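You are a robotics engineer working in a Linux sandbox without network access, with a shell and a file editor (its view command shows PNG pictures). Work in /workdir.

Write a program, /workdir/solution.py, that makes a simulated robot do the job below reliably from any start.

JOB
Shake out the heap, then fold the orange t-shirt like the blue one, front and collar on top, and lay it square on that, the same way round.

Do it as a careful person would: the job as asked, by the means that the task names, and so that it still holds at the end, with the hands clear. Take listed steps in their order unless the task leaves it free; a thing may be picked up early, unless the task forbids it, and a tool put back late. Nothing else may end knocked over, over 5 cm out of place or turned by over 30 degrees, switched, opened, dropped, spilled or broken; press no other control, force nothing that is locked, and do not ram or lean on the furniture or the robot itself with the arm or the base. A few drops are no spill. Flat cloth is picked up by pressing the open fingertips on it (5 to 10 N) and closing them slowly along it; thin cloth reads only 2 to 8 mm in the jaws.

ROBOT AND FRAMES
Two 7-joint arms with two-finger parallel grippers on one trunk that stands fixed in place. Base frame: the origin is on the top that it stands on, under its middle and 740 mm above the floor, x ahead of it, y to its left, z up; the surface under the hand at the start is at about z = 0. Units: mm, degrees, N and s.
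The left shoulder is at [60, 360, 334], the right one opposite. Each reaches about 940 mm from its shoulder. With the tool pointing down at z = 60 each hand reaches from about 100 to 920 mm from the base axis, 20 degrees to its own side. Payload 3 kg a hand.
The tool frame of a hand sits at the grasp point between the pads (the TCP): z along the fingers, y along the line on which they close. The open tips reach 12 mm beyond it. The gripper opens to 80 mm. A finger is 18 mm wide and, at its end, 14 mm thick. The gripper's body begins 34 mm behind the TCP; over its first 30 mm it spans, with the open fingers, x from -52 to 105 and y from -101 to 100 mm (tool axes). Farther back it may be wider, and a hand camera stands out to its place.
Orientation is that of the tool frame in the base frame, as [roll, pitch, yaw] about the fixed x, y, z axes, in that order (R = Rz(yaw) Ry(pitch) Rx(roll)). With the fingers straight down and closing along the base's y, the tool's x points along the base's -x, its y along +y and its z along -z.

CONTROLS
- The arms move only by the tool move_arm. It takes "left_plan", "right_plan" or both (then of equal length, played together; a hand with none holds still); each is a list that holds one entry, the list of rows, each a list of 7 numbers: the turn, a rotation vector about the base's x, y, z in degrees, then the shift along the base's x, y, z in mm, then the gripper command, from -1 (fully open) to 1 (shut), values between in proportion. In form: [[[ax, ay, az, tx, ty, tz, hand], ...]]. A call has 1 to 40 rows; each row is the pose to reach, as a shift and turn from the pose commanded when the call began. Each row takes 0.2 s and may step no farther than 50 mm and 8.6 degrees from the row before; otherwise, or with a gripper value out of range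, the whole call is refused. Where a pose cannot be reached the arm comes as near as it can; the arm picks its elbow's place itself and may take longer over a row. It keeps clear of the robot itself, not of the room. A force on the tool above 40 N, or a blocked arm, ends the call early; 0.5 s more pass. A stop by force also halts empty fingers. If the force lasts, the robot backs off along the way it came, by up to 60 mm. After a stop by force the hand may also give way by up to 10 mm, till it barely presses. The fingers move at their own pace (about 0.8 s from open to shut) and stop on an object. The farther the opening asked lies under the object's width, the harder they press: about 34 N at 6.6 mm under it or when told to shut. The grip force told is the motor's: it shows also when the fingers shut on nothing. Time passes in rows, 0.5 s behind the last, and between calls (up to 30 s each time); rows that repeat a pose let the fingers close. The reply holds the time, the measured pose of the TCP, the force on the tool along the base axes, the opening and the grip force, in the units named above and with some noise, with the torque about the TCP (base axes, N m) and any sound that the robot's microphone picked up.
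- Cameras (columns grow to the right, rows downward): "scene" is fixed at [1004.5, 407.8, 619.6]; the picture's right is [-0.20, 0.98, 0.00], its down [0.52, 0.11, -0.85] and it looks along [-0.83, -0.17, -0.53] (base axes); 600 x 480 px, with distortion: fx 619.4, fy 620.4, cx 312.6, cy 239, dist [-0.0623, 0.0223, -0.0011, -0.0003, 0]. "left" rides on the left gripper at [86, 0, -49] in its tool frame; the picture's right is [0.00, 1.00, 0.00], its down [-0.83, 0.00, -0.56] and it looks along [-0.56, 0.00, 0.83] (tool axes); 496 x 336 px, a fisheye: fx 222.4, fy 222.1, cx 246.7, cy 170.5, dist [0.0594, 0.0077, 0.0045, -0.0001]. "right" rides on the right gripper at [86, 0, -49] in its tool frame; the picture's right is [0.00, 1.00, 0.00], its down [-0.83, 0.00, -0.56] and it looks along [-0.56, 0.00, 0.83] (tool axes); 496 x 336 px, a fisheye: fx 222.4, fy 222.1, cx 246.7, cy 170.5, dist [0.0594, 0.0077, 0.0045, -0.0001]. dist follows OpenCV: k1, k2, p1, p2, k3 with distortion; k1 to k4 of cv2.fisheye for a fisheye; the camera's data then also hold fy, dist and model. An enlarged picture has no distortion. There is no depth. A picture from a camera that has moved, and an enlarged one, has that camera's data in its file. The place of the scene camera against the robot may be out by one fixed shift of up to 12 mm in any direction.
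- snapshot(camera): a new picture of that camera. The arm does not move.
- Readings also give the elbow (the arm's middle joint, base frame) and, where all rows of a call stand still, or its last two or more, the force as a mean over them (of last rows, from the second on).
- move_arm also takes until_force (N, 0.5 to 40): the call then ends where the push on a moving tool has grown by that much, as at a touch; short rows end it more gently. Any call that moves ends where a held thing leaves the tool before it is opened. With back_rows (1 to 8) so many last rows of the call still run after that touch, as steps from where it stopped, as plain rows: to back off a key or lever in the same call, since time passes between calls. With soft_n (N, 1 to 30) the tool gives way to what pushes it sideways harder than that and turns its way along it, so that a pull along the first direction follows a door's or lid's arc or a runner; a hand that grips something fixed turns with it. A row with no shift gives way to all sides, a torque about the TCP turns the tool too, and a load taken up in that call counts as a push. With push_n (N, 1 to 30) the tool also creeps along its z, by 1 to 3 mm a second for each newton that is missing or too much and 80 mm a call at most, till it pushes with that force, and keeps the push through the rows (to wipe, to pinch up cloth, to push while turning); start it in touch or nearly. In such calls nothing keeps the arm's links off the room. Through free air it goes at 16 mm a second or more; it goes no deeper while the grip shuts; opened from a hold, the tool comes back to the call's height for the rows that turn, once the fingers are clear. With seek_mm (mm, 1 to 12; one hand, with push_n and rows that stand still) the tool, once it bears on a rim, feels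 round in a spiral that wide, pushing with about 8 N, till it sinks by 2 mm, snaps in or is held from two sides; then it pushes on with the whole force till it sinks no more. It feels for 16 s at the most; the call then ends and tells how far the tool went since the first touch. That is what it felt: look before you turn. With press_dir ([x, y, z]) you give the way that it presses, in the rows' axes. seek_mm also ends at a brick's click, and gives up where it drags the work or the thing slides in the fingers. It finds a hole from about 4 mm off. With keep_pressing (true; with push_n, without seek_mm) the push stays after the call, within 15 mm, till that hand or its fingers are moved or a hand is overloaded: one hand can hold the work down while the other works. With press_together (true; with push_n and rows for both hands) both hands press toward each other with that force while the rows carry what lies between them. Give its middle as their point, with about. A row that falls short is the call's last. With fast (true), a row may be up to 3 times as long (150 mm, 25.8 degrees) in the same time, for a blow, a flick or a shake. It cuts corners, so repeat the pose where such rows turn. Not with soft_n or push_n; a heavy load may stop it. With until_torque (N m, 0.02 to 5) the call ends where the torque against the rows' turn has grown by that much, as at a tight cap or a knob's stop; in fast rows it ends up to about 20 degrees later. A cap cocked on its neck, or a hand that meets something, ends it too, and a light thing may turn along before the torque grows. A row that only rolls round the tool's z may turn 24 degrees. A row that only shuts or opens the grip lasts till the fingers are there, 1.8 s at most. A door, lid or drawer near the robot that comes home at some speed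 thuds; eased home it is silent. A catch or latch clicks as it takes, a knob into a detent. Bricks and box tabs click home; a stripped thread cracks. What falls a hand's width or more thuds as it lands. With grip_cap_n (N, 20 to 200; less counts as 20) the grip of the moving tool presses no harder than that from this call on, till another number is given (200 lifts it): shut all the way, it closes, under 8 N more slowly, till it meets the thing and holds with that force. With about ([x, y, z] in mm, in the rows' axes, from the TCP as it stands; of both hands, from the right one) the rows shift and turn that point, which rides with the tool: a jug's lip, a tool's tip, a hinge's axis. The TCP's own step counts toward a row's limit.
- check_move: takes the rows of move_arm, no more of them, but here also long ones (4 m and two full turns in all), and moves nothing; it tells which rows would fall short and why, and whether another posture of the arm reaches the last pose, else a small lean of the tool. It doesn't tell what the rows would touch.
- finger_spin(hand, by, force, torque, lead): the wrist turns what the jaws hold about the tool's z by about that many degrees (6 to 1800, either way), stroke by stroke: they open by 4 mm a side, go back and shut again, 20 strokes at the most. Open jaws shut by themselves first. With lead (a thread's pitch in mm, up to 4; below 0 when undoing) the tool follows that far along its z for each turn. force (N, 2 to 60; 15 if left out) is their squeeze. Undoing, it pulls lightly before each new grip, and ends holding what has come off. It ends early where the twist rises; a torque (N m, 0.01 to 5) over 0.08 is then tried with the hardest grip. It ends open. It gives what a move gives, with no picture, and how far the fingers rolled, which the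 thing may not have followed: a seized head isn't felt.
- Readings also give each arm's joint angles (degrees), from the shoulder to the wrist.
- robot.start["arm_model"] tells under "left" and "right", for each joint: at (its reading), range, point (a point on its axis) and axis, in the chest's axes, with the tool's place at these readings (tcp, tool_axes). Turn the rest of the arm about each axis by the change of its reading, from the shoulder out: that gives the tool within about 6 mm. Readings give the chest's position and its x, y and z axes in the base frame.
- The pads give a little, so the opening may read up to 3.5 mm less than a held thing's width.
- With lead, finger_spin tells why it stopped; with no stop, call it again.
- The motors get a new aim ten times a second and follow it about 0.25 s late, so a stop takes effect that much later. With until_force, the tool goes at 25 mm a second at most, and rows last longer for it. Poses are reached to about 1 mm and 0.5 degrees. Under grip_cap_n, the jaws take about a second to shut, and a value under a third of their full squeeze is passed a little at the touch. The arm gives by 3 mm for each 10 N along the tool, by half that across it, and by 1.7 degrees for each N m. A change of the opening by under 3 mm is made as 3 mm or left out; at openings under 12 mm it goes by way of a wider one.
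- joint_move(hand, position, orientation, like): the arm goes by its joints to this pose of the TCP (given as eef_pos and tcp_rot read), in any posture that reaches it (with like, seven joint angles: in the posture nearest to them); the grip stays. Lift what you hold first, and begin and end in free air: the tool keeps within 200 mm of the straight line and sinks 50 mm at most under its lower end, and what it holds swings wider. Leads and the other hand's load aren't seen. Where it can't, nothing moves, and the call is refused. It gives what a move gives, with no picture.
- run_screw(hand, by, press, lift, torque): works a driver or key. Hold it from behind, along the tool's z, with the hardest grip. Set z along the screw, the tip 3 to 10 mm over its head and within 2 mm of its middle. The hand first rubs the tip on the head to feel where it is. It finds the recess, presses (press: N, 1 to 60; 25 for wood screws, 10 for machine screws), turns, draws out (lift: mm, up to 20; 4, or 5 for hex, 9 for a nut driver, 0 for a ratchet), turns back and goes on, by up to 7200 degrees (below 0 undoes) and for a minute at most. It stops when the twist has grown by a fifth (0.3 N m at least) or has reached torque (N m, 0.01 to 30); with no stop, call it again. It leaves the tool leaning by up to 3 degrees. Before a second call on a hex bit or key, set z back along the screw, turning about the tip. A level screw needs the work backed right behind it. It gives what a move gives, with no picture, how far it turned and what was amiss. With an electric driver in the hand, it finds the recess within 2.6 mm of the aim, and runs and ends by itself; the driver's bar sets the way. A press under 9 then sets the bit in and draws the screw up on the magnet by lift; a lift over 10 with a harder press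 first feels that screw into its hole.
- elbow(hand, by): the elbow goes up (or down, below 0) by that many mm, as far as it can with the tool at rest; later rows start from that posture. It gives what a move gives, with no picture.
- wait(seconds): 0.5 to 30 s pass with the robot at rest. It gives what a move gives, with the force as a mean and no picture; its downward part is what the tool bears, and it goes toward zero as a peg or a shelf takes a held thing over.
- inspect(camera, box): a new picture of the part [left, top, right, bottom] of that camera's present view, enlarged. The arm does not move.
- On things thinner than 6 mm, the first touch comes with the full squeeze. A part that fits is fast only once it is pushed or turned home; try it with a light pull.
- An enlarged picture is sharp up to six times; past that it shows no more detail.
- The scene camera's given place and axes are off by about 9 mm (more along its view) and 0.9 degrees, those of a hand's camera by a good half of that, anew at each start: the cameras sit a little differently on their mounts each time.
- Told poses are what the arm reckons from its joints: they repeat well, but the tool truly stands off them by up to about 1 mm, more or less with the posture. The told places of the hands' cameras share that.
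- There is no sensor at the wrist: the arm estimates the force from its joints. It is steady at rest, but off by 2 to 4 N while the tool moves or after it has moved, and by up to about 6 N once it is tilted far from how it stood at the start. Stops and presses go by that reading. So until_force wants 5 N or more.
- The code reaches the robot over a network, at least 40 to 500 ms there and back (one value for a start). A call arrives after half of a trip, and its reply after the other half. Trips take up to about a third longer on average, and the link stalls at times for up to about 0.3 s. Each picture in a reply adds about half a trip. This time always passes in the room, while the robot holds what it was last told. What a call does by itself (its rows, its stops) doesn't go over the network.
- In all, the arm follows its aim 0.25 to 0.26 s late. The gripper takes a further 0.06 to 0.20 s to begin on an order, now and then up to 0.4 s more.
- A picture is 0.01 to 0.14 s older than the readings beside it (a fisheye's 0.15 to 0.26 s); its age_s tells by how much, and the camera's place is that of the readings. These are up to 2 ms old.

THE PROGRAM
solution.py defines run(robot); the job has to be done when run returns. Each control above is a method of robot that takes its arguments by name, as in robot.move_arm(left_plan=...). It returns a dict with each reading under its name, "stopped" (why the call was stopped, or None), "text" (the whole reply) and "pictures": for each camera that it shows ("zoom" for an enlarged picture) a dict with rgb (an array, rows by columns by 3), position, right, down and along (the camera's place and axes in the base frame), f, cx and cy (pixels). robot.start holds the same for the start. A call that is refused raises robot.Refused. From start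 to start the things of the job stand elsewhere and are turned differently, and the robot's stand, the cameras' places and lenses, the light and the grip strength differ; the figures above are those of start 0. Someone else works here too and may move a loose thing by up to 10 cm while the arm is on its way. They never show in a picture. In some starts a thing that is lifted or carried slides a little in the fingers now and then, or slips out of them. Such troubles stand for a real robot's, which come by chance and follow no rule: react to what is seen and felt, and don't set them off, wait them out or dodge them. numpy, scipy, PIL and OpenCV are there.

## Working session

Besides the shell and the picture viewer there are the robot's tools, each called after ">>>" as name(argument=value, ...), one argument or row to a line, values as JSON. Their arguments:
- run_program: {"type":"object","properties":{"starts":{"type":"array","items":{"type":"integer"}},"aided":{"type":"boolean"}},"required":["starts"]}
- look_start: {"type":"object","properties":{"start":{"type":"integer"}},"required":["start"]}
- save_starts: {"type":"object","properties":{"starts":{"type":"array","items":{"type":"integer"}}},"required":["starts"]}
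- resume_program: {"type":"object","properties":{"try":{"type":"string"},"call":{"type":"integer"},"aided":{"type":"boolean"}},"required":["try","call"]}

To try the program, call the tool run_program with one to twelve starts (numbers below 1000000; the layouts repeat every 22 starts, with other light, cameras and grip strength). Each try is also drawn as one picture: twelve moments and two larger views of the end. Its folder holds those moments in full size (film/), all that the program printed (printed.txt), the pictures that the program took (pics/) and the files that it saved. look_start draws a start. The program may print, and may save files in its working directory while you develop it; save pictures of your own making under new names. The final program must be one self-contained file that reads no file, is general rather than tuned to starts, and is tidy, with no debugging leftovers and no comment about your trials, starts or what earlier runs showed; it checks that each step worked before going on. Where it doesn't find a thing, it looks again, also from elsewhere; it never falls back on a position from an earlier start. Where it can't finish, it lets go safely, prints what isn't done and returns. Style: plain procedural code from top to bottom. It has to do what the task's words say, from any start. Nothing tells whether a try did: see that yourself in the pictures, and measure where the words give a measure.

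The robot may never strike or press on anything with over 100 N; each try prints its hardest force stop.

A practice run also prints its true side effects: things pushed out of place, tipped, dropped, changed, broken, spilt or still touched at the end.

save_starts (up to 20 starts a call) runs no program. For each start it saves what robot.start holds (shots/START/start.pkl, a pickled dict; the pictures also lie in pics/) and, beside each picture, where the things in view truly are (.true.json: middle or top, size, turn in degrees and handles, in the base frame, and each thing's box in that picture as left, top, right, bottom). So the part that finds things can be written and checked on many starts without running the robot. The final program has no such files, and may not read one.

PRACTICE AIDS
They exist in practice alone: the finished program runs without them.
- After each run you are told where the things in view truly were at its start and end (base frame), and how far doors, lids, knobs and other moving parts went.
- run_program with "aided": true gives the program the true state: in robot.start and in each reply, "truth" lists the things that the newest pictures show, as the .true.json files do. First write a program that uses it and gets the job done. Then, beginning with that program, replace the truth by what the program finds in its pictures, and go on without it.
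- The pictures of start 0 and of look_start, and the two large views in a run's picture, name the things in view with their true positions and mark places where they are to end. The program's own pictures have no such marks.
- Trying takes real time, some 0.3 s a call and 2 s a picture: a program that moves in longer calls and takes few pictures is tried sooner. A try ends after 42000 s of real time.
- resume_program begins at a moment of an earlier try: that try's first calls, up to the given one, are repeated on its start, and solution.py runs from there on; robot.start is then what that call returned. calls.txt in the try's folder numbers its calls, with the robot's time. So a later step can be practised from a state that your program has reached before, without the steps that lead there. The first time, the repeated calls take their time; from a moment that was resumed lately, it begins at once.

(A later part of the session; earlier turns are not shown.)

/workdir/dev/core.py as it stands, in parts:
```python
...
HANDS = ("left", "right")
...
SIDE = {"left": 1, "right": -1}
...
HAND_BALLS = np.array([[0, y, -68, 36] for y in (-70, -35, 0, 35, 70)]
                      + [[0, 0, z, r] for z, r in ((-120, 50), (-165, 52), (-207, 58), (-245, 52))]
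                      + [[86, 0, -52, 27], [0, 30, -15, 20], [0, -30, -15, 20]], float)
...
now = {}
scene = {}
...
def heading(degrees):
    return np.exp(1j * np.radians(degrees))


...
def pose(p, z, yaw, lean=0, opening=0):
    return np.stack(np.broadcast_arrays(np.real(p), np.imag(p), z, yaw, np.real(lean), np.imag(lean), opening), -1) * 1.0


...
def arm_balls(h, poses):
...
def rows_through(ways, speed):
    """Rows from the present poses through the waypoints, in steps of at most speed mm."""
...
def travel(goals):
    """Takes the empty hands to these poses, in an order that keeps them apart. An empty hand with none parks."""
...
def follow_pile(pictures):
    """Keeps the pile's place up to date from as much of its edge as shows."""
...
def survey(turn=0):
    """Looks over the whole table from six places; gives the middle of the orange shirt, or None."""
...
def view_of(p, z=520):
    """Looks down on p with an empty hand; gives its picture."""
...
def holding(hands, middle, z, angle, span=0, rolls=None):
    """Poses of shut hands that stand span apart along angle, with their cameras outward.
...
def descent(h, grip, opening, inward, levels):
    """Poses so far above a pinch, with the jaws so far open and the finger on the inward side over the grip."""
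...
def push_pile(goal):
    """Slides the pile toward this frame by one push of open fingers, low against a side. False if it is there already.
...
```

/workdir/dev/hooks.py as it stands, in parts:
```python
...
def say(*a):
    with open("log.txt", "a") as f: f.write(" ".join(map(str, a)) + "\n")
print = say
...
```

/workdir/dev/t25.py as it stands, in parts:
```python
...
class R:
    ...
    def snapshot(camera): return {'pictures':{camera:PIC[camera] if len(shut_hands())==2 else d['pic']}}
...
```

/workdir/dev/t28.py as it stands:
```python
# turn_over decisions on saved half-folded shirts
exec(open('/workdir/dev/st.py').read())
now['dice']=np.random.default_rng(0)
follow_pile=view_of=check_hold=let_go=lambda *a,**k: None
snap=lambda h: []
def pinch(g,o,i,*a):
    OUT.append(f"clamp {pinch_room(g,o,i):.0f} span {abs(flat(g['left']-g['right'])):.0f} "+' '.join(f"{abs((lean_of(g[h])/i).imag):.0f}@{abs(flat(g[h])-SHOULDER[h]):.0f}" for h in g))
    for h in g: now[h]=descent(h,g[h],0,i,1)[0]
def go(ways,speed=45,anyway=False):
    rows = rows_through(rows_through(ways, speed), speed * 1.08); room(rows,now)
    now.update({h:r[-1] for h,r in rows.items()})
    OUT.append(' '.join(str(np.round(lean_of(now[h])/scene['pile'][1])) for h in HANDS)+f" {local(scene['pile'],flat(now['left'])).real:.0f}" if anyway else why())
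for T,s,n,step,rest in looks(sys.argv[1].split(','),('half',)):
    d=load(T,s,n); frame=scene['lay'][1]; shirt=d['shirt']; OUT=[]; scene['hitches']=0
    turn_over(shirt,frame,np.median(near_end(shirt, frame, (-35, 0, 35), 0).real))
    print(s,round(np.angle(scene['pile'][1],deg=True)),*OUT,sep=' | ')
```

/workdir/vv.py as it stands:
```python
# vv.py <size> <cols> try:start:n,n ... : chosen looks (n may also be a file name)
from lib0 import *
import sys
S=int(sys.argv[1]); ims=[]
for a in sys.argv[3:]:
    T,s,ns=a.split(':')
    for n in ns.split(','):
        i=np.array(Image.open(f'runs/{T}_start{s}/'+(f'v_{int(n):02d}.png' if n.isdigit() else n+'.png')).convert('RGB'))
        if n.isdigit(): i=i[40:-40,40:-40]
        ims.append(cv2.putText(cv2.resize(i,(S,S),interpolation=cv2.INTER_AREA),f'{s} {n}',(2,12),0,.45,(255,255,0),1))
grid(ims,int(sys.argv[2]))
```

View /tmp/m.png

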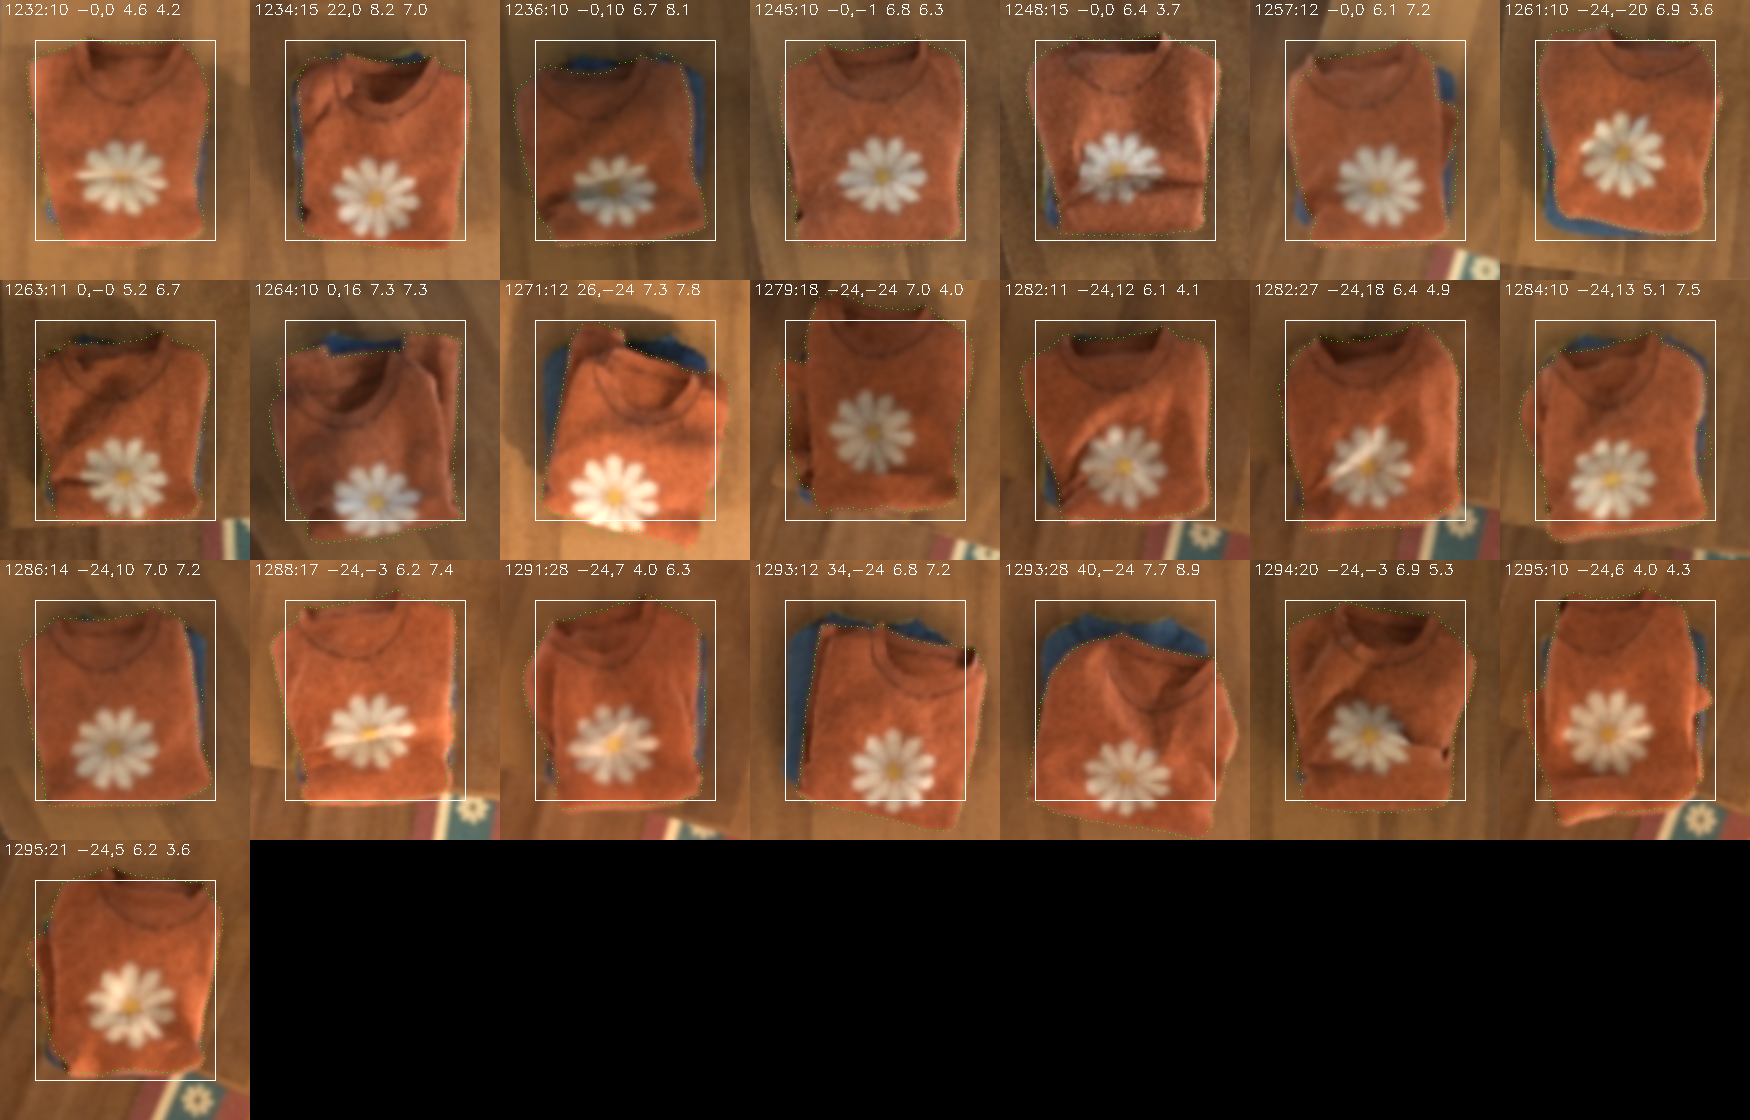

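```bash
cd /workdir; python dev/t28.py 070 | cut -c1-200; for s in 1298 1301 1304 1305 1307 1311 1314 1315 1318 1319; do echo $s $(grep -B6 -m1 "step=folded " runs/070_start$s/log.txt | grep -E "pinch|release" | cut -c1-170); done; python vv.py 180 10 070:1298:9 070:1301:14 070:1304:10 070:1305:14 070:1307:10 070:1311:15 070:1314:14 070:1315:10 070:1318:16 070:1319:9 070:1298:10 070:1301:15 070:1304:11 070:1305:15 070:1307:11 070:1311:16 070:1314:15 070:1315:11 070:1318:17 070:1319:10 $(for s in 1298 1301 1304 1305 1307 1311 1314 1315 1318 1319; do echo 070:$s:x_01hang; done) $(for s in 1298 1301 1304 1305 1307 1311 1314 1315 1318 1319; do echo 070:$s:x_02done; done)
```

```text
1298 | -134 | clamp 39 span 138 10@433 10@440 | arms@14 14 | arms@1 12 | (-10-10j) (-10+13j) -75
1301 | -137 | clamp 39 span 127 10@421 10@409 | arms@14 7 | arms@1 6 | (-10-10j) (-10+10j) -71
1304 | -124 | clamp 43 span 138 13@466 13@474 | arms@14 10 | arms@1 9 | (-10-13j) (-10+13j) -70
1305 | -126 | clamp 34 span 135 6@401 16@525 | arms@14 9 | arms@1 8 | (-5-6j) (-5+16j) -66
1307 | -134 | clamp 34 span 138 6@363 13@492 | arms@10 17 | arms@1 16 | (-10-6j) (-10+13j) -72
1311 | -146 | clamp 34 span 138 6@456 10@496 | arms@14 20 | arms@8 13 | (-10-6j) (-10+10j) -72
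1314 | -149 | clamp 39 span 138 10@450 10@538 | arms@10 43 | arms@8 18 | (-2-10j) (-2+10j) -62
1315 | 155 | clamp 39 span 138 10@470 13@553 | arms@15 34 | arms@9 11 | (7-10j) (7+13j) -54
1318 | -136 | clamp 39 span 132 10@426 10@543 | arms@10 15 | arms@1 14 | (7-10j) (7+10j) -53
1319 | -131 | clamp 34 span 138 6@409 13@546 | arms@10 13 | arms@1 11 | (5-6j) (5+13j) -58
1298 pinch t=332 c=149 l[384, 71, 17, -89, -3, 10] op 6.5 r[369, -67, 33, 91, -3, -10] op 18.9 [z19.9 F4 6.5] [z36.2 F0 STOP 18.9 STOP] release t=342 c=156 l[534, 96, 92, -44, 0, 14] op 15.2 r[636, -1, 92, 136, 16, -2] op 14.9
1301 release t=455 c=180 l[433, 51, 79, -91, 0, 10] op 2.7 r[431, -75, 79, 89, 0, -10] op 3.4 pinch t=484 c=192 l[349, 54, 17, -89, -3, 10] op 6.3 r[352, -73, 16, 91, -3, -10] op 4.8 [z19.5 F3 6.3] [z18.5 F1 4.8] release t=496 c=199 l[481, 99, 91, -47, 1, 14] op 15.0 r[569, 4, 91, 133, 14, -1] op 14.6
1304 pinch t=346 c=142 l[428, 75, 17, -90, -3, 13] op 6.0 r[429, -63, 18, 90, -3, -13] op 6.8 [z19.5 F3 6.0] [z20.6 F3 6.8] release t=363 c=149 l[539, 98, 91, -32, -6, 15] op 15.2 r[659, 24, 91, 148, 16, 2] op 15.0
1305 pinch t=374 c=186 l[393, 137, 17, -72, -5, 5] op 6.1 r[434, 8, 19, 108, 2, -16] op 7.5 [z19.0 F0 6.1] [z21.5 F5 7.5] release t=384 c=193 l[524, 197, 92, -35, -4, 5] op 15.0 r[637, 116, 92, 145, 14, -8] op 15.0
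1307 pinch t=372 c=145 l[345, 136, 17, -71, -5, 5] op 7.1 r[390, 5, 18, 109, 1, -13] op 6.3 [z19.7 F6 7.1] [z20.3 F5 6.3] release t=384 c=152 l[512, 193, 93, -45, 3, 11] op 14.9 r[612, 92, 93, 135, 16, -2] op 15.1
1311 release t=391 c=188 l[535, 97, 80, -92, 0, 10] op 2.5 r[532, -29, 80, 88, 0, -10] op 2.7 pinch t=415 c=200 l[434, 99, 17, -88, -3, 6] op 7.1 r[438, -40, 17, 92, -3, -10] op 8.2 [z19.1 F5 7.1] [z19.6 F3 8.2] release t=424 c=207 l[592, 137, 92, -56, 5, 11] op 14.9 r[670, 19, 92, 124, 14, -3] op 15.1
1314 pinch t=402 c=191 l[438, 115, 17, -75, -6, 9] op 7.5 r[475, -18, 17, 105, 0, -10] op 5.0 [z19.2 F6 7.5] [z19.5 F2 5.0] release t=414 c=198 l[624, 178, 92, -60, -2, 10] op 15.3 r[695, 56, 92, 120, 8, -7] op 14.8
1315 release t=288 c=135 l[549, 140, 38, -60, -5, 9] op 3.4 r[614, 28, 38, 120, 5, -9] op 3.6 pinch t=321 c=151 l[437, 79, 18, -58, -8, 7] op 7.3 r[510, -38, 17, 122, 4, -13] op 6.7 [z20.6 F3 7.3] [z19.7 F4 6.7] release t=337 c=158 l[602, -239, 88, -116, -2, 12] op 14.6 r[541, -366, 88, 64, -12, -9] op 15.4
1318 release t=564 c=270 l[492, 158, 79, -66, -4, 9] op 2.5 r[546, 38, 79, 114, 4, -9] op 3.0 pinch t=591 c=282 l[413, 121, 18, -66, -7, 8] op 6.8 r[466, 0, 18, 114, 1, -10] op 6.1 [z20.0 F5 6.8] [z20.1 F4 6.1] release t=605 c=289 l[600, 198, 91, -46, -12, 3] op 15.5 r[693, 100, 91, 134, 2, -12] op 15.0
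1319 pinch t=283 c=132 l[405, 140, 16, -67, -5, 4] op 7.0 r[459, 13, 18, 113, 2, -13] op 5.9 [z18.9 F3 7.0] [z20.5 F4 5.9] release t=292 c=139 l[557, 225, 90, -43, -7, 2] op 14.6 r[661, 129, 90, 137, 7, -11] op 12.7
```

View /tmp/m.png

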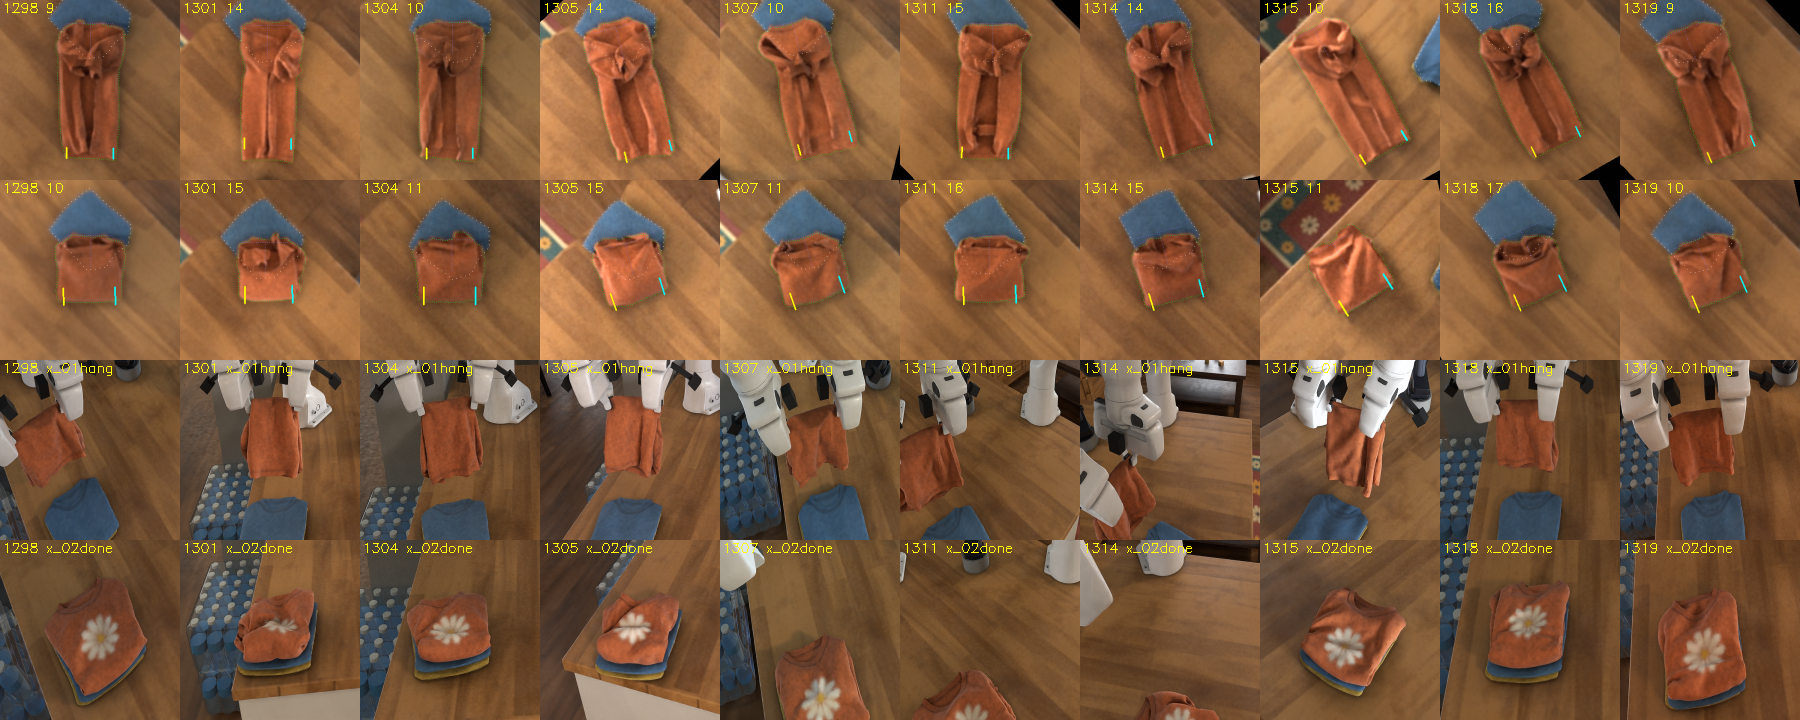

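```bash
cd /workdir; sed -n '/step=half/,$p' runs/070_start1298/log.txt | cut -c1-300 | head -16; grep -h -A1 "broken off" runs/06[789]_start*/log.txt | grep -v "^--" | cut -c1-230; python vv.py 180 10 070:1315:12,13,14,15,16,17,18,19,20,21 070:1300:5,6,7,8,9,10,11,12,13,14 070:1305:16,17,18,19,20,5,6,7,8,9
```

```text
L10 t=290 c=130 real=2876 step=half mid (433,2) area 30 print 0 whole True held []
   widths [[95, 90, 89, 94, 0, 0, 0, 0, 0, 0, 0], [94, 86, 84, 85, 0, 0, 0, 0, 0, 0, 0]] []
step broken off: stopped in row 5 (left hand): the arm was blocked (arm near the other arm); the commanded pose is now the measured one
   recover t=299 c=133 l[360, 72, 98, -89, -3, 10] op 46.5 r[363, -65, 97, 91, -3, -10] op 45.9 []
L11 t=314 c=142 real=2896 step=foldedX mid (433,2) area 31 print 0 whole True held []
   widths [[95, 90, 89, 91, 0, 0, 0, 0, 0, 0, 0], [94, 89, 84, 87, 0, 0, 0, 0, 0, 0, 0]] []
   STOPPED stopped in row 4 (left hand): the arm was blocked (arm near the other arm); the commanded pose is now the measured one
   STOPPED stopped in row 4 (left hand): the arm was blocked (arm near the other arm); the commanded pose is now the measured one
   pinch t=332 c=149 l[384, 71, 17, -89, -3, 10] op 6.5 r[369, -67, 33, 91, -3, -10] op 18.9 [z19.9 F4 6.5] [z36.2 F0 STOP 18.9 STOP]
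   hang []
   pile (533,-7)@-134 []
   release t=342 c=156 l[534, 96, 92, -44, 0, 14] op 15.2 r[636, -1, 92, 136, 16, -2] op 14.9
L12 t=350 c=161 real=3523 step=folded mid (529,-3) area 36 print 4606 whole True held []
   folded OK wr 0.8 size [221. 192.] jut [6. 8. 4. 9.] edges [ 9.  1. 12. 11.] at (-3,-6)@1 print (-25,2)
   true [] [] [] (533,-7)@-134
The orange t-shirt lies folded on the blue one.
step broken off: a hand fell short
   recover t=118 c=61 l[459, 570, 340, -50, 0, 0] op 34.0 r[114, -676, 111, 131, -12, -19] op 79.7 ['[z15.3 F2', '[z14.8 F4']
step broken off: a hand fell short
   recover t=144 c=71 l[460, 570, 340, -50, 0, 0] op 34.0 r[114, -675, 111, 129, -13, -18] op 79.6 ['[z15.3 F2', '[z14.8 F4']
step broken off: a hand fell short
   recover t=171 c=81 l[460, 570, 340, -50, 0, 0] op 34.0 r[114, -676, 100, 94, -18, -29] op 79.9 ['[z15.3 F2', '[z14.8 F4']
step broken off: the left hand holds no cloth
   recover t=152 c=68 l[269, -68, 535, -112, 0, 0] op 0.0 r[460, -570, 340, 50, 0, 0] op 33.9 ['[z20.6 F3 STOP', '[z20.9 F2 STOP']
step broken off: no room to push the pile
   recover t=142 c=69 l[460, 570, 340, -50, 0, 0] op 33.9 r[288, -39, 462, -15, 21, -6] op 79.8 ['[z16.1 F1', '[z15.1 F2', '[z20.5 F0']
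step broken off: no room to push the pile
   recover t=146 c=72 l[460, 570, 340, -50, 0, 0] op 33.9 r[288, -39, 462, -15, 21, -6] op 79.8 ['[z16.1 F1', '[z15.1 F2', '[z20.5 F0']
step broken off: no room to push the pile
   recover t=149 c=75 l[460, 570, 340, -50, 0, 0] op 33.9 r[288, -39, 462, -15, 21, -6] op 79.8 ['[z16.1 F1', '[z15.1 F2', '[z20.5 F0']
step broken off: stopped in row 2 (left hand): the arm was blocked (arm near the other arm); the commanded pose is now the measured one
   recover t=578 c=236 l[390, 109, 136, -83, -7, 12] op 46.1 r[409, -31, 137, 97, -4, -13] op 45.6 []
step broken off: stopped in row 14 (right hand): the force on the tool passed its limit at 40 N (the readings are from after the stop); the commanded pose is now the measured one
   recover t=165 c=76 l[460, 571, 340, -50, 0, 0] op 34.2 r[371, -402, 443, -15, 25, -6] op 53.0 ['[z15.7 F2', '[z15.3 F3', '[z20.2 F-0', '[z23.5 F3 STOP']
step broken off: stopped in row 14 (right hand): the force on the tool passed its limit at 40 N (the readings are from after the stop); the commanded pose is now the measured one
   recover t=186 c=87 l[460, 570, 340, -50, 0, 0] op 34.2 r[400, -332, 443, -15, 21, -6] op 53.0 ['[z15.7 F2', '[z15.3 F3', '[z20.2 F-0', '[z23.5 F3 STOP', '[z23.7 F3 STOP']
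step broken off: the right hand holds no cloth
   recover t=502 c=210 l[336, 66, 18, -93, -5, 13] op 6.9 r[329, -69, 21, 87, -7, -16] op 45.8 ['[z21.1 F2', '[z18.9 F4', '[z21.8 F-0', '[z18.8 F0', '[z22.1 F0', '[z18.1 F-1', '[z21.8 F1', '[z17.4 F1']
step broken off: the right hand holds no cloth
   recover t=499 c=202 l[381, 69, 17, -87, -7, 10] op 5.0 r[389, -70, 22, 93, -5, -10] op 45.8 ['[z20.3 F2', '[z18.4 F3', '[z34.5 F0 STOP', '[z31.2 F-0 STOP', '[z20.3 F0', '[z17.8 F0', '[z20.4 F1', '[z17.2 F1']
step broken off: the right hand holds no cloth
   recover t=545 c=224 l[529, 85, 79, -48, 9, 26] op 6.2 r[615, -11, 79, 132, 27, 7] op 0.0 ['[z20.8 F2', '[z17.7 F3', '[z46.4 F1 STOP', '[z42.9 F1']
step broken off: the left hand holds no cloth
   recover t=318 c=159 l[561, 276, 17, -60, 0, 0] op 40.0 r[460, -570, 340, 50, 0, 0] op 49.9 ['[z15.7 F1', '[z14.5 F-2', '[z15.5 F1', '[z13.9 F-0', '[z15.1 F1', '[z13.5 F-1']
step broken off: the right hand holds no cloth
   recover t=203 c=92 l[280, 15, 30, -33, 0, 0] op 3.4 r[468, -190, 30, 147, 0, 0] op 0.0 ['[z15.5 F2', '[z15.0 F2', '[z16.5 F2', '[z16.2 F3']
step broken off: stopped in row 7 (left hand): the arm was blocked (arm near the other arm); the commanded pose is now the measured one
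   recover t=348 c=155 l[430, -51, 83, -122, 0, 12] op 45.4 r[358, -169, 86, 58, -10, -8] op 45.8 []
step broken off: the left hand holds no cloth
   recover t=302 c=149 l[170, 79, 18, -62, 0, 0] op 28.1 r[232, -35, 16, 118, 0, 0] op 2.6 ['[z16.7 F4', '[z16.7 F4', '[z16.6 F4', '[z16.6 F7', '[z16.5 F6', '[z16.3 F8', '[z16.7 F1', '[z16.7 F3']
step broken off: a hand fell short
   recover t=367 c=179 l[359, 190, 156, -62, -1, 8] op 6.3 r[428, 68, 173, 119, 6, -11] op 5.3 ['[z20.2 F0', '[z18.4 F6', '[z21.6 F-0', '[z18.8 F3']
step broken off: a hand fell short
   recover t=374 c=184 l[359, 190, 159, -62, -1, 8] op 6.3 r[460, -570, 340, 50, 0, 0] op 34.3 ['[z20.2 F0', '[z18.4 F6', '[z21.6 F-0', '[z18.8 F3']
step broken off: the right hand holds no cloth
   recover t=614 c=267 l[442, 114, 18, -78, -9, 14] op 5.9 r[458, -16, 21, 102, -2, -17] op 45.4 ['[z22.1 F-1', '[z19.1 F2', '[z21.7 F3', '[z18.5 F0', '[z21.5 F2', '[z17.1 F0', '[z21.8 F3', '[z17.2 F2 STOP']
step broken off: the left hand holds no cloth
   recover t=700 c=308 l[538, 232, 17, -60, 0, 0] op 40.0 r[460, -570, 341, 50, 0, 0] op 50.1 ['[z15.8 F-1', '[z14.3 F1', '[z15.6 F-2', '[z13.5 F0', '[z15.4 F1', '[z13.3 F-0']
```

View /tmp/m.png

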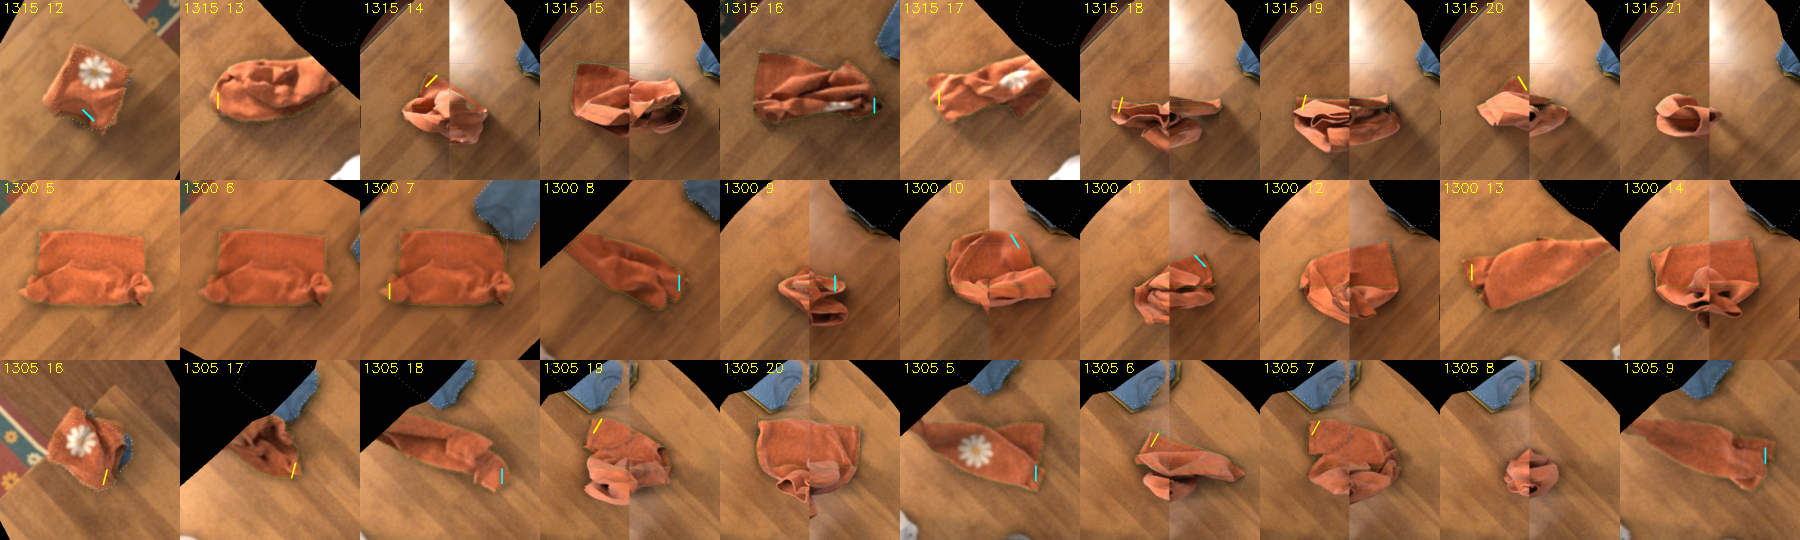

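```bash
cd /workdir; cat > dev/t32.py <<'E'
import sys; sys.path.insert(0,'/workdir/dev')
from st import *
out=[]
for f in sorted(glob.glob('/workdir/runs/06[2-9]_*/log.txt')+glob.glob('/workdir/runs/07*_start*/log.txt')):
    txt=open(f).read(); prev=''
    for line in txt.split('\n'):
        m=re.match(r'   (pinch|recover|release) t=\d+ c=\d+ l(\[.*?\]) op \S+ r(\[.*?\])',line)
        if m:
            l,r=[np.r_[eval(x),0.] for x in (m[2],m[3])]
            if np.linalg.norm((l-r)[:3])<170:
                a,b=arm_balls('left',l),arm_balls('right',r)
                D=np.linalg.norm(a[0][:,None]-b[0],axis=-1)-a[1][:,None]-b[1]; n=len(HAND_BALLS)
                H=D[:n,:n].min(); D[:n,:n]=999; i,j=np.unravel_index(D.argmin(),D.shape)
                out.append((round(D.min()),int(i),int(j),round(H),f.split('/')[-2],m[1],'BLOCK' if 'blocked' in prev else '',l[:6].astype(int).tolist(),r[:6].astype(int).tolist()))
        prev=line
for k,o in enumerate(sorted(out)):
    if k<22 or o[6]: print(k,*o)
print(len(out))
E
python dev/t32.py; cat dev/t24.py; cat dev/t29.py; ls dev
```

```text
0 0 24 7 46 069_start1293 pinch  [387, 29, 16, -129, 6, 7] [306, -71, 17, 51, 0, 0]
1 4 7 24 8 069_start1282 pinch  [251, 30, 15, -61, 0, 0] [312, -78, 16, 119, 0, 0]
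2 7 7 24 33 070_start1315 pinch  [255, -31, 16, -60, -3, 5] [319, -142, 15, 120, 0, 0]
3 8 7 24 66 068_start1263 release  [517, 191, 80, -47, -4, 4] [608, 93, 80, 133, 7, -7]
4 8 24 24 69 062_start1214 release  [588, 151, 81, -74, -3, 10] [624, 31, 81, 106, 3, -10]
5 10 24 24 43 062_start1218 pinch  [384, 175, 18, -57, 0, 0] [452, 70, 22, 123, 5, -8]
6 10 24 24 78 069_start1294 release  [591, 165, 79, -44, 10, 24] [692, 66, 79, 136, 6, -2]
7 10 24 24 81 067_start1234 release  [664, -220, 66, -142, -8, 21] [552, -306, 66, 38, -8, -6]
8 11 24 24 46 062_start1212 pinch  [397, 150, 20, -57, 0, 1] [464, 45, 19, 123, 5, -8]
9 11 24 24 69 062_start1220 release  [586, -118, 38, -120, 5, 9] [523, -227, 38, 60, -5, -9]
10 11 24 24 73 067_start1236 release  [583, 154, 80, -77, -2, 10] [612, 27, 80, 103, 2, -10]
11 11 24 24 75 068_start1264 release  [595, -143, 38, -122, 5, 8] [522, -257, 38, 58, -5, -8]
12 11 24 24 89 070_start1315 release  [602, -239, 88, -116, -2, 12] [541, -366, 88, 64, -12, -9]
13 12 7 24 17 068_start1271 pinch  [214, 25, 15, -59, 0, 0] [283, -89, 15, 121, 0, 0]
14 12 7 24 87 062_start1213 release  [482, 122, 68, -28, -13, 7] [593, 63, 68, 152, 13, -7]
15 12 24 24 48 062_start1220 pinch  [469, -56, 18, -121, 5, 9] [406, -163, 14, 59, -1, -1]
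16 12 24 24 66 069_start1286 release  [547, -136, 38, -123, 5, 8] [478, -242, 38, 57, -5, -8]
17 12 24 24 82 067_start1236 release  [629, 201, 69, -50, -6, 8] [719, 92, 69, 130, -2, -13]
18 13 7 24 8 070_start1300 pinch  [204, 51, 17, -54, 0, 0] [269, -55, 15, 126, 0, 0]
19 13 24 7 9 062_start1220 pinch  [281, 55, 15, -120, 0, 0] [219, -53, 16, 60, 0, 0]
20 13 24 7 17 068_start1264 pinch  [296, 52, 16, -122, 0, 0] [225, -60, 15, 58, 0, 0]
21 13 24 24 74 067_start1245 release  [590, 137, 70, -56, -3, 5] [668, 20, 70, 124, 6, -8]
182 70 24 24 81 070_start1298 pinch BLOCK [384, 71, 17, -89, -3, 10] [369, -67, 33, 91, -3, -10]
186 72 24 7 85 069_start1286 recover BLOCK [430, -51, 83, -122, 0, 12] [358, -169, 86, 58, -10, -8]
190 76 24 24 79 070_start1298 recover BLOCK [360, 72, 98, -89, -3, 10] [363, -65, 97, 91, -3, -10]
193 82 24 24 94 068_start1268 recover BLOCK [390, 109, 136, -83, -7, 12] [409, -31, 137, 97, -4, -13]
198
# pushes without sideways drift, with real IK
exec(open('/workdir/dev/st.py').read())
sys.path.insert(0,'/workdir/dev'); import kin
SC=pickle.load(open('/workdir/dev/scenes_all.pkl','rb'))
now['dice']=np.random.default_rng(0); now['reply']={'stopped':None}
follow_pile=view_of=lambda *a,**k: None
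Q={}
class R:
    Refused=KeyError
    def joint_move(hand,position,like,orientation):
        Q[hand],e,a,m=kin.ik(hand,np.array(position),Rotation.from_euler('xyz',orientation,degrees=True).as_matrix(),like,60); print('   jm',hand,Q[hand].round(),round(e),round(m)); raise ValueError
now['robot']=R
def travel(g):
    for h,p in g.items():
        now[h]=leaned(h,p)
        try: swing(h,now[h])
        except ValueError: pass
def go(ways,speed=45,**k):
    for h,rows in rows_through(rows_through(ways,speed),speed*1.08).items():
        E=[]
        for r in rows:
            q0=Q[h]; Q[h],e,a,m=kin.ik(h,r[:3],turn_of(r).as_matrix(),Q[h]); E.append((e,-m,abs(Q[h]-q0).max()))
        now[h]=rows[-1]; print('      ',rows[-1].round(),Q[h].round(),np.max(E,0).round())
for L in map(int,sys.argv[2:]):
    now.update({h:PARK[h].copy() for h in HANDS})
    scene.clear(); scene.update(SC[L],lay=(None,None),hitches=0); P0=scene['pile']
    for back in (0,1):
        if back: scene['lay']='folded',None; print('BACK')
        for n in range(8):
            P=scene['pile']
            try:
                g=P0 if back else plan_hem_lay()[1]
                if not push_pile(g): break
            except RuntimeError as e: print(L,e,np.round(g[0])); break
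            d=local(P,scene['pile'][0]); k=float(sys.argv[1]); d=d.real+1j*k*d.imag if abs(d.real)>abs(d.imag) else k*d.real+1j*d.imag
            scene['pile']=place(P,d),scene['pile'][1]; print(L,'pile',np.round(scene['pile'][0]),round(np.angle(scene['pile'][1],deg=True)),'goal',np.round(g[0]))
# noisy pushes there and back
exec(open('/workdir/dev/st.py').read())
SC=pickle.load(open('/workdir/dev/scenes_all.pkl','rb'))
follow_pile=view_of=go=travel=lambda *a,**k: None
now['dice']=np.random.default_rng(0); now['reply']={'stopped':None}; R=np.random.default_rng(1)
def go(ways,*a,**k):
    for h,w in ways.items(): now[h]=np.array(w,ndmin=2)[-1]
for L in map(int,sys.argv[2:]):
  for rep in range(int(sys.argv[1])):
    now.update({h:PARK[h].copy() for h in HANDS})
    scene.clear(); scene.update(SC[L],lay=(None,None),hitches=0); P0=scene['pile']; out=[]
    for back in (0,1):
        if back: scene['lay']='folded',None
        for n in range(10):
            P=scene['pile']
            try:
                g=P0 if back else plan_hem_lay()[1]
                if not push_pile(g): break
            except RuntimeError as e: out.append('STUCK'); break
            Q=scene['pile']; d=abs(Q[0]-P[0]); k=np.sqrt(d/120)
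            scene['pile']=Q[0]+k*6*complex(*R.normal(size=2)),P[1]*(Q[1]/P[1])**R.uniform(.6,1)*heading(3*k*R.normal())
        out.append(f"{n} {np.round(scene['pile'][0])} {np.angle(scene['pile'][1],deg=True):.0f}")
    print(L,*out,sep=' | ')
base.py
c5.py
c6.py
cal.py
cal2.py
cheat.py
core.py
core_v1.py
dry.py
dryf.py
e1.py
e10.py
e11.py
e12.py
e13.py
e2.py
e3.py
e4.py
e5.py
e6.py
e7.py
e8.py
e9.py
ed.py
f1.py
f2.py
flib.py
g1.py
g2.py
g3.py
g4.py
hooks.py
hooks_v1.py
hv.py
kin.py
mock.py
mock2.py
mock3.py
once.py
parts
parts_068
parts_069
parts_f1
parts_f2
parts_g1
parts_h
parts_s2
parts_s3
parts_s4
parts_s5
parts_v1
parts_v2
pile.py
scenes.pkl
scenes_all.pkl
st.py
t1.py
t10.py
t11.py
t13.py
t14.py
t15.py
t16.py
t17.py
t2.py
t20.py
t21.py
t22.py
t23.py
t24.py
t25.py
t26.py
t27.py
t28.py
t29.py
t3.py
t30.py
t31.py
t32.py
t33.py
t34.py
t4.py
t40.py
t5.py
t6.py
t7.py
t8.py
t9.py
tab.py
tab2.py
var.py
x1.py
x35.py
x36.py
x37.py
x41.py
x41r.py
x42.py
x42r.py
x46.py
x55.py
x58.py
x61.py
xc.py
xf.py
xg.py
xh.py
xlib.py
```

```bash
cd /workdir; cp -r dev/parts dev/parts_070; cat > dev/xp.py <<'E'

def _rep(tag, hs=HANDS):
    R = now["reply"]
    say(tag, R["stopped"] and R["stopped"][:90])
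    for h in hs: say("     ", h, R[h + "_eef_pos"], "q", R[h + "_joint angles"], "elbow", R[h + "_elbow"], "F", R[h + "_wrist_force"], "T", R[h + "_torque"])
def _scene(name):
    cv2.imwrite(name + ".png", now["robot"].snapshot(camera="scene")["pictures"]["scene"]["rgb"][..., ::-1])
def advance():
    global go
    scene["shirt"] = survey()
    for k, (mid, angle, span, rolls) in enumerate([(384 + 3j, 91, 138, (10, 10)), (384 + 3j, 91, 138, (6, 6)), (384 + 3j, 91, 138, (2, 2)), (384 + 3j, 91, 138, (13, 13)), (350 - 10j, 91, 127, (10, 10)), (406 - 130j, 58, 138, (12, 12))]):
        inward = heading(angle - 90)
        grips = {h: g + pose(0, 0, 0, -3 * inward) for h, g in holding(HANDS, mid, 0, angle, span, rolls).items()}
        above = {h: descent(h, g, 46, inward, [135, 80, 42, 10]) for h, g in grips.items()}
        try:
            travel({h: way[0] + pose(81 * SIDE[h] * heading(angle), 0, 0) for h, way in above.items()})
            _rep(f"case {k} {rolls} aside")
            for j in range(4):
                go({h: w[j] for h, w in above.items()}, may_stop=True, anyway=True)
                if j in (0, 3) or now["reply"]["stopped"]: _rep(f"   level {j}")
                if now["reply"]["stopped"]: break
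            _scene(f"c{k}")
            go({h: now[h] + pose(81 * SIDE[h] * heading(angle), 100, 0) for h in HANDS}, may_stop=True, anyway=True)
        except RuntimeError as e: say("ERR", e)
    follow_pile([view_of(scene["pile"][0])])
    plain = go
    def go(ways, speed=45, **k):
        if speed != 12: return plain(ways, speed, **k)
        (h, rows), = rows_through(rows_through(ways, speed), speed * 1.08).items()
        for j in range(0, len(rows), 3):
            plain({h: rows[j:j + 3]}, 14, **k); _rep(f"   push {rows[j:j + 3][-1].round()}", [h])
            if now["reply"]["stopped"]: break
        _N[0] += 1; _scene(f"p{_N[0]}")
    for n in range(2):
        try: push_pile((492 - 277j, heading(148)))
        except RuntimeError as e: say("ERR", e)
    return True
E
./build.sh dev/xp.py; cat build.sh
```

```text
1501 dev/core.py
#!/bin/bash
cd /workdir; cat dev/parts/[1-6]_*.py > dev/core.py
sed 's/^    return np.min(np.broadcast_arrays(\*margins), 0)/    now["m"] = [now.get("m", [0])[-1], (list(poses), np.array(np.broadcast_arrays(*margins)))]; return np.min(np.broadcast_arrays(*margins), 0)/' dev/core.py | cat - dev/hooks.py "$@" > solution.py; python3 -m py_compile solution.py && wc -l dev/core.py
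```

>>> run_program(
  starts=[1299],
)

```text
start 1299: the program ran to its end; ended at 116 s after 89 calls; force stops 2, the hardest at 40 N; side effects: toddler pile was pushed out of place; picture: runs/071_start1299/film.png
truly, at the start (base frame, mm): orange t-shirt middle [390.0, -398.0, 33.0], its own corners (two of the hem, then the upper outer ends) [[303.0, -340.0, 3.0], [352.0, -414.0, 1.0], [372.0, -496.0, 4.0], [444.0, -313.0, 1.0]], the middle of its top edge [478.0, -447.0, 11.0], 23% lying open; folded blue t-shirt middle [181.0, -566.0, 30.0], turned 58.0 degrees; folded yellow t-shirt middle [171.0, -570.0, 10.0], turned 56.0 degrees
truly, at the end (base frame, mm): orange t-shirt middle [410.0, -375.0, 31.0], its own corners (two of the hem, then the upper outer ends) [[326.0, -303.0, 3.0], [374.0, -375.0, 1.0], [370.0, -471.0, 7.0], [463.0, -304.0, 1.0]], the middle of its top edge [484.0, -447.0, 12.0], 21% lying open; folded blue t-shirt middle [263.0, -426.0, 30.0], turned 60.0 degrees; folded yellow t-shirt middle [248.0, -434.0, 10.0], turned 62.0 degrees
```

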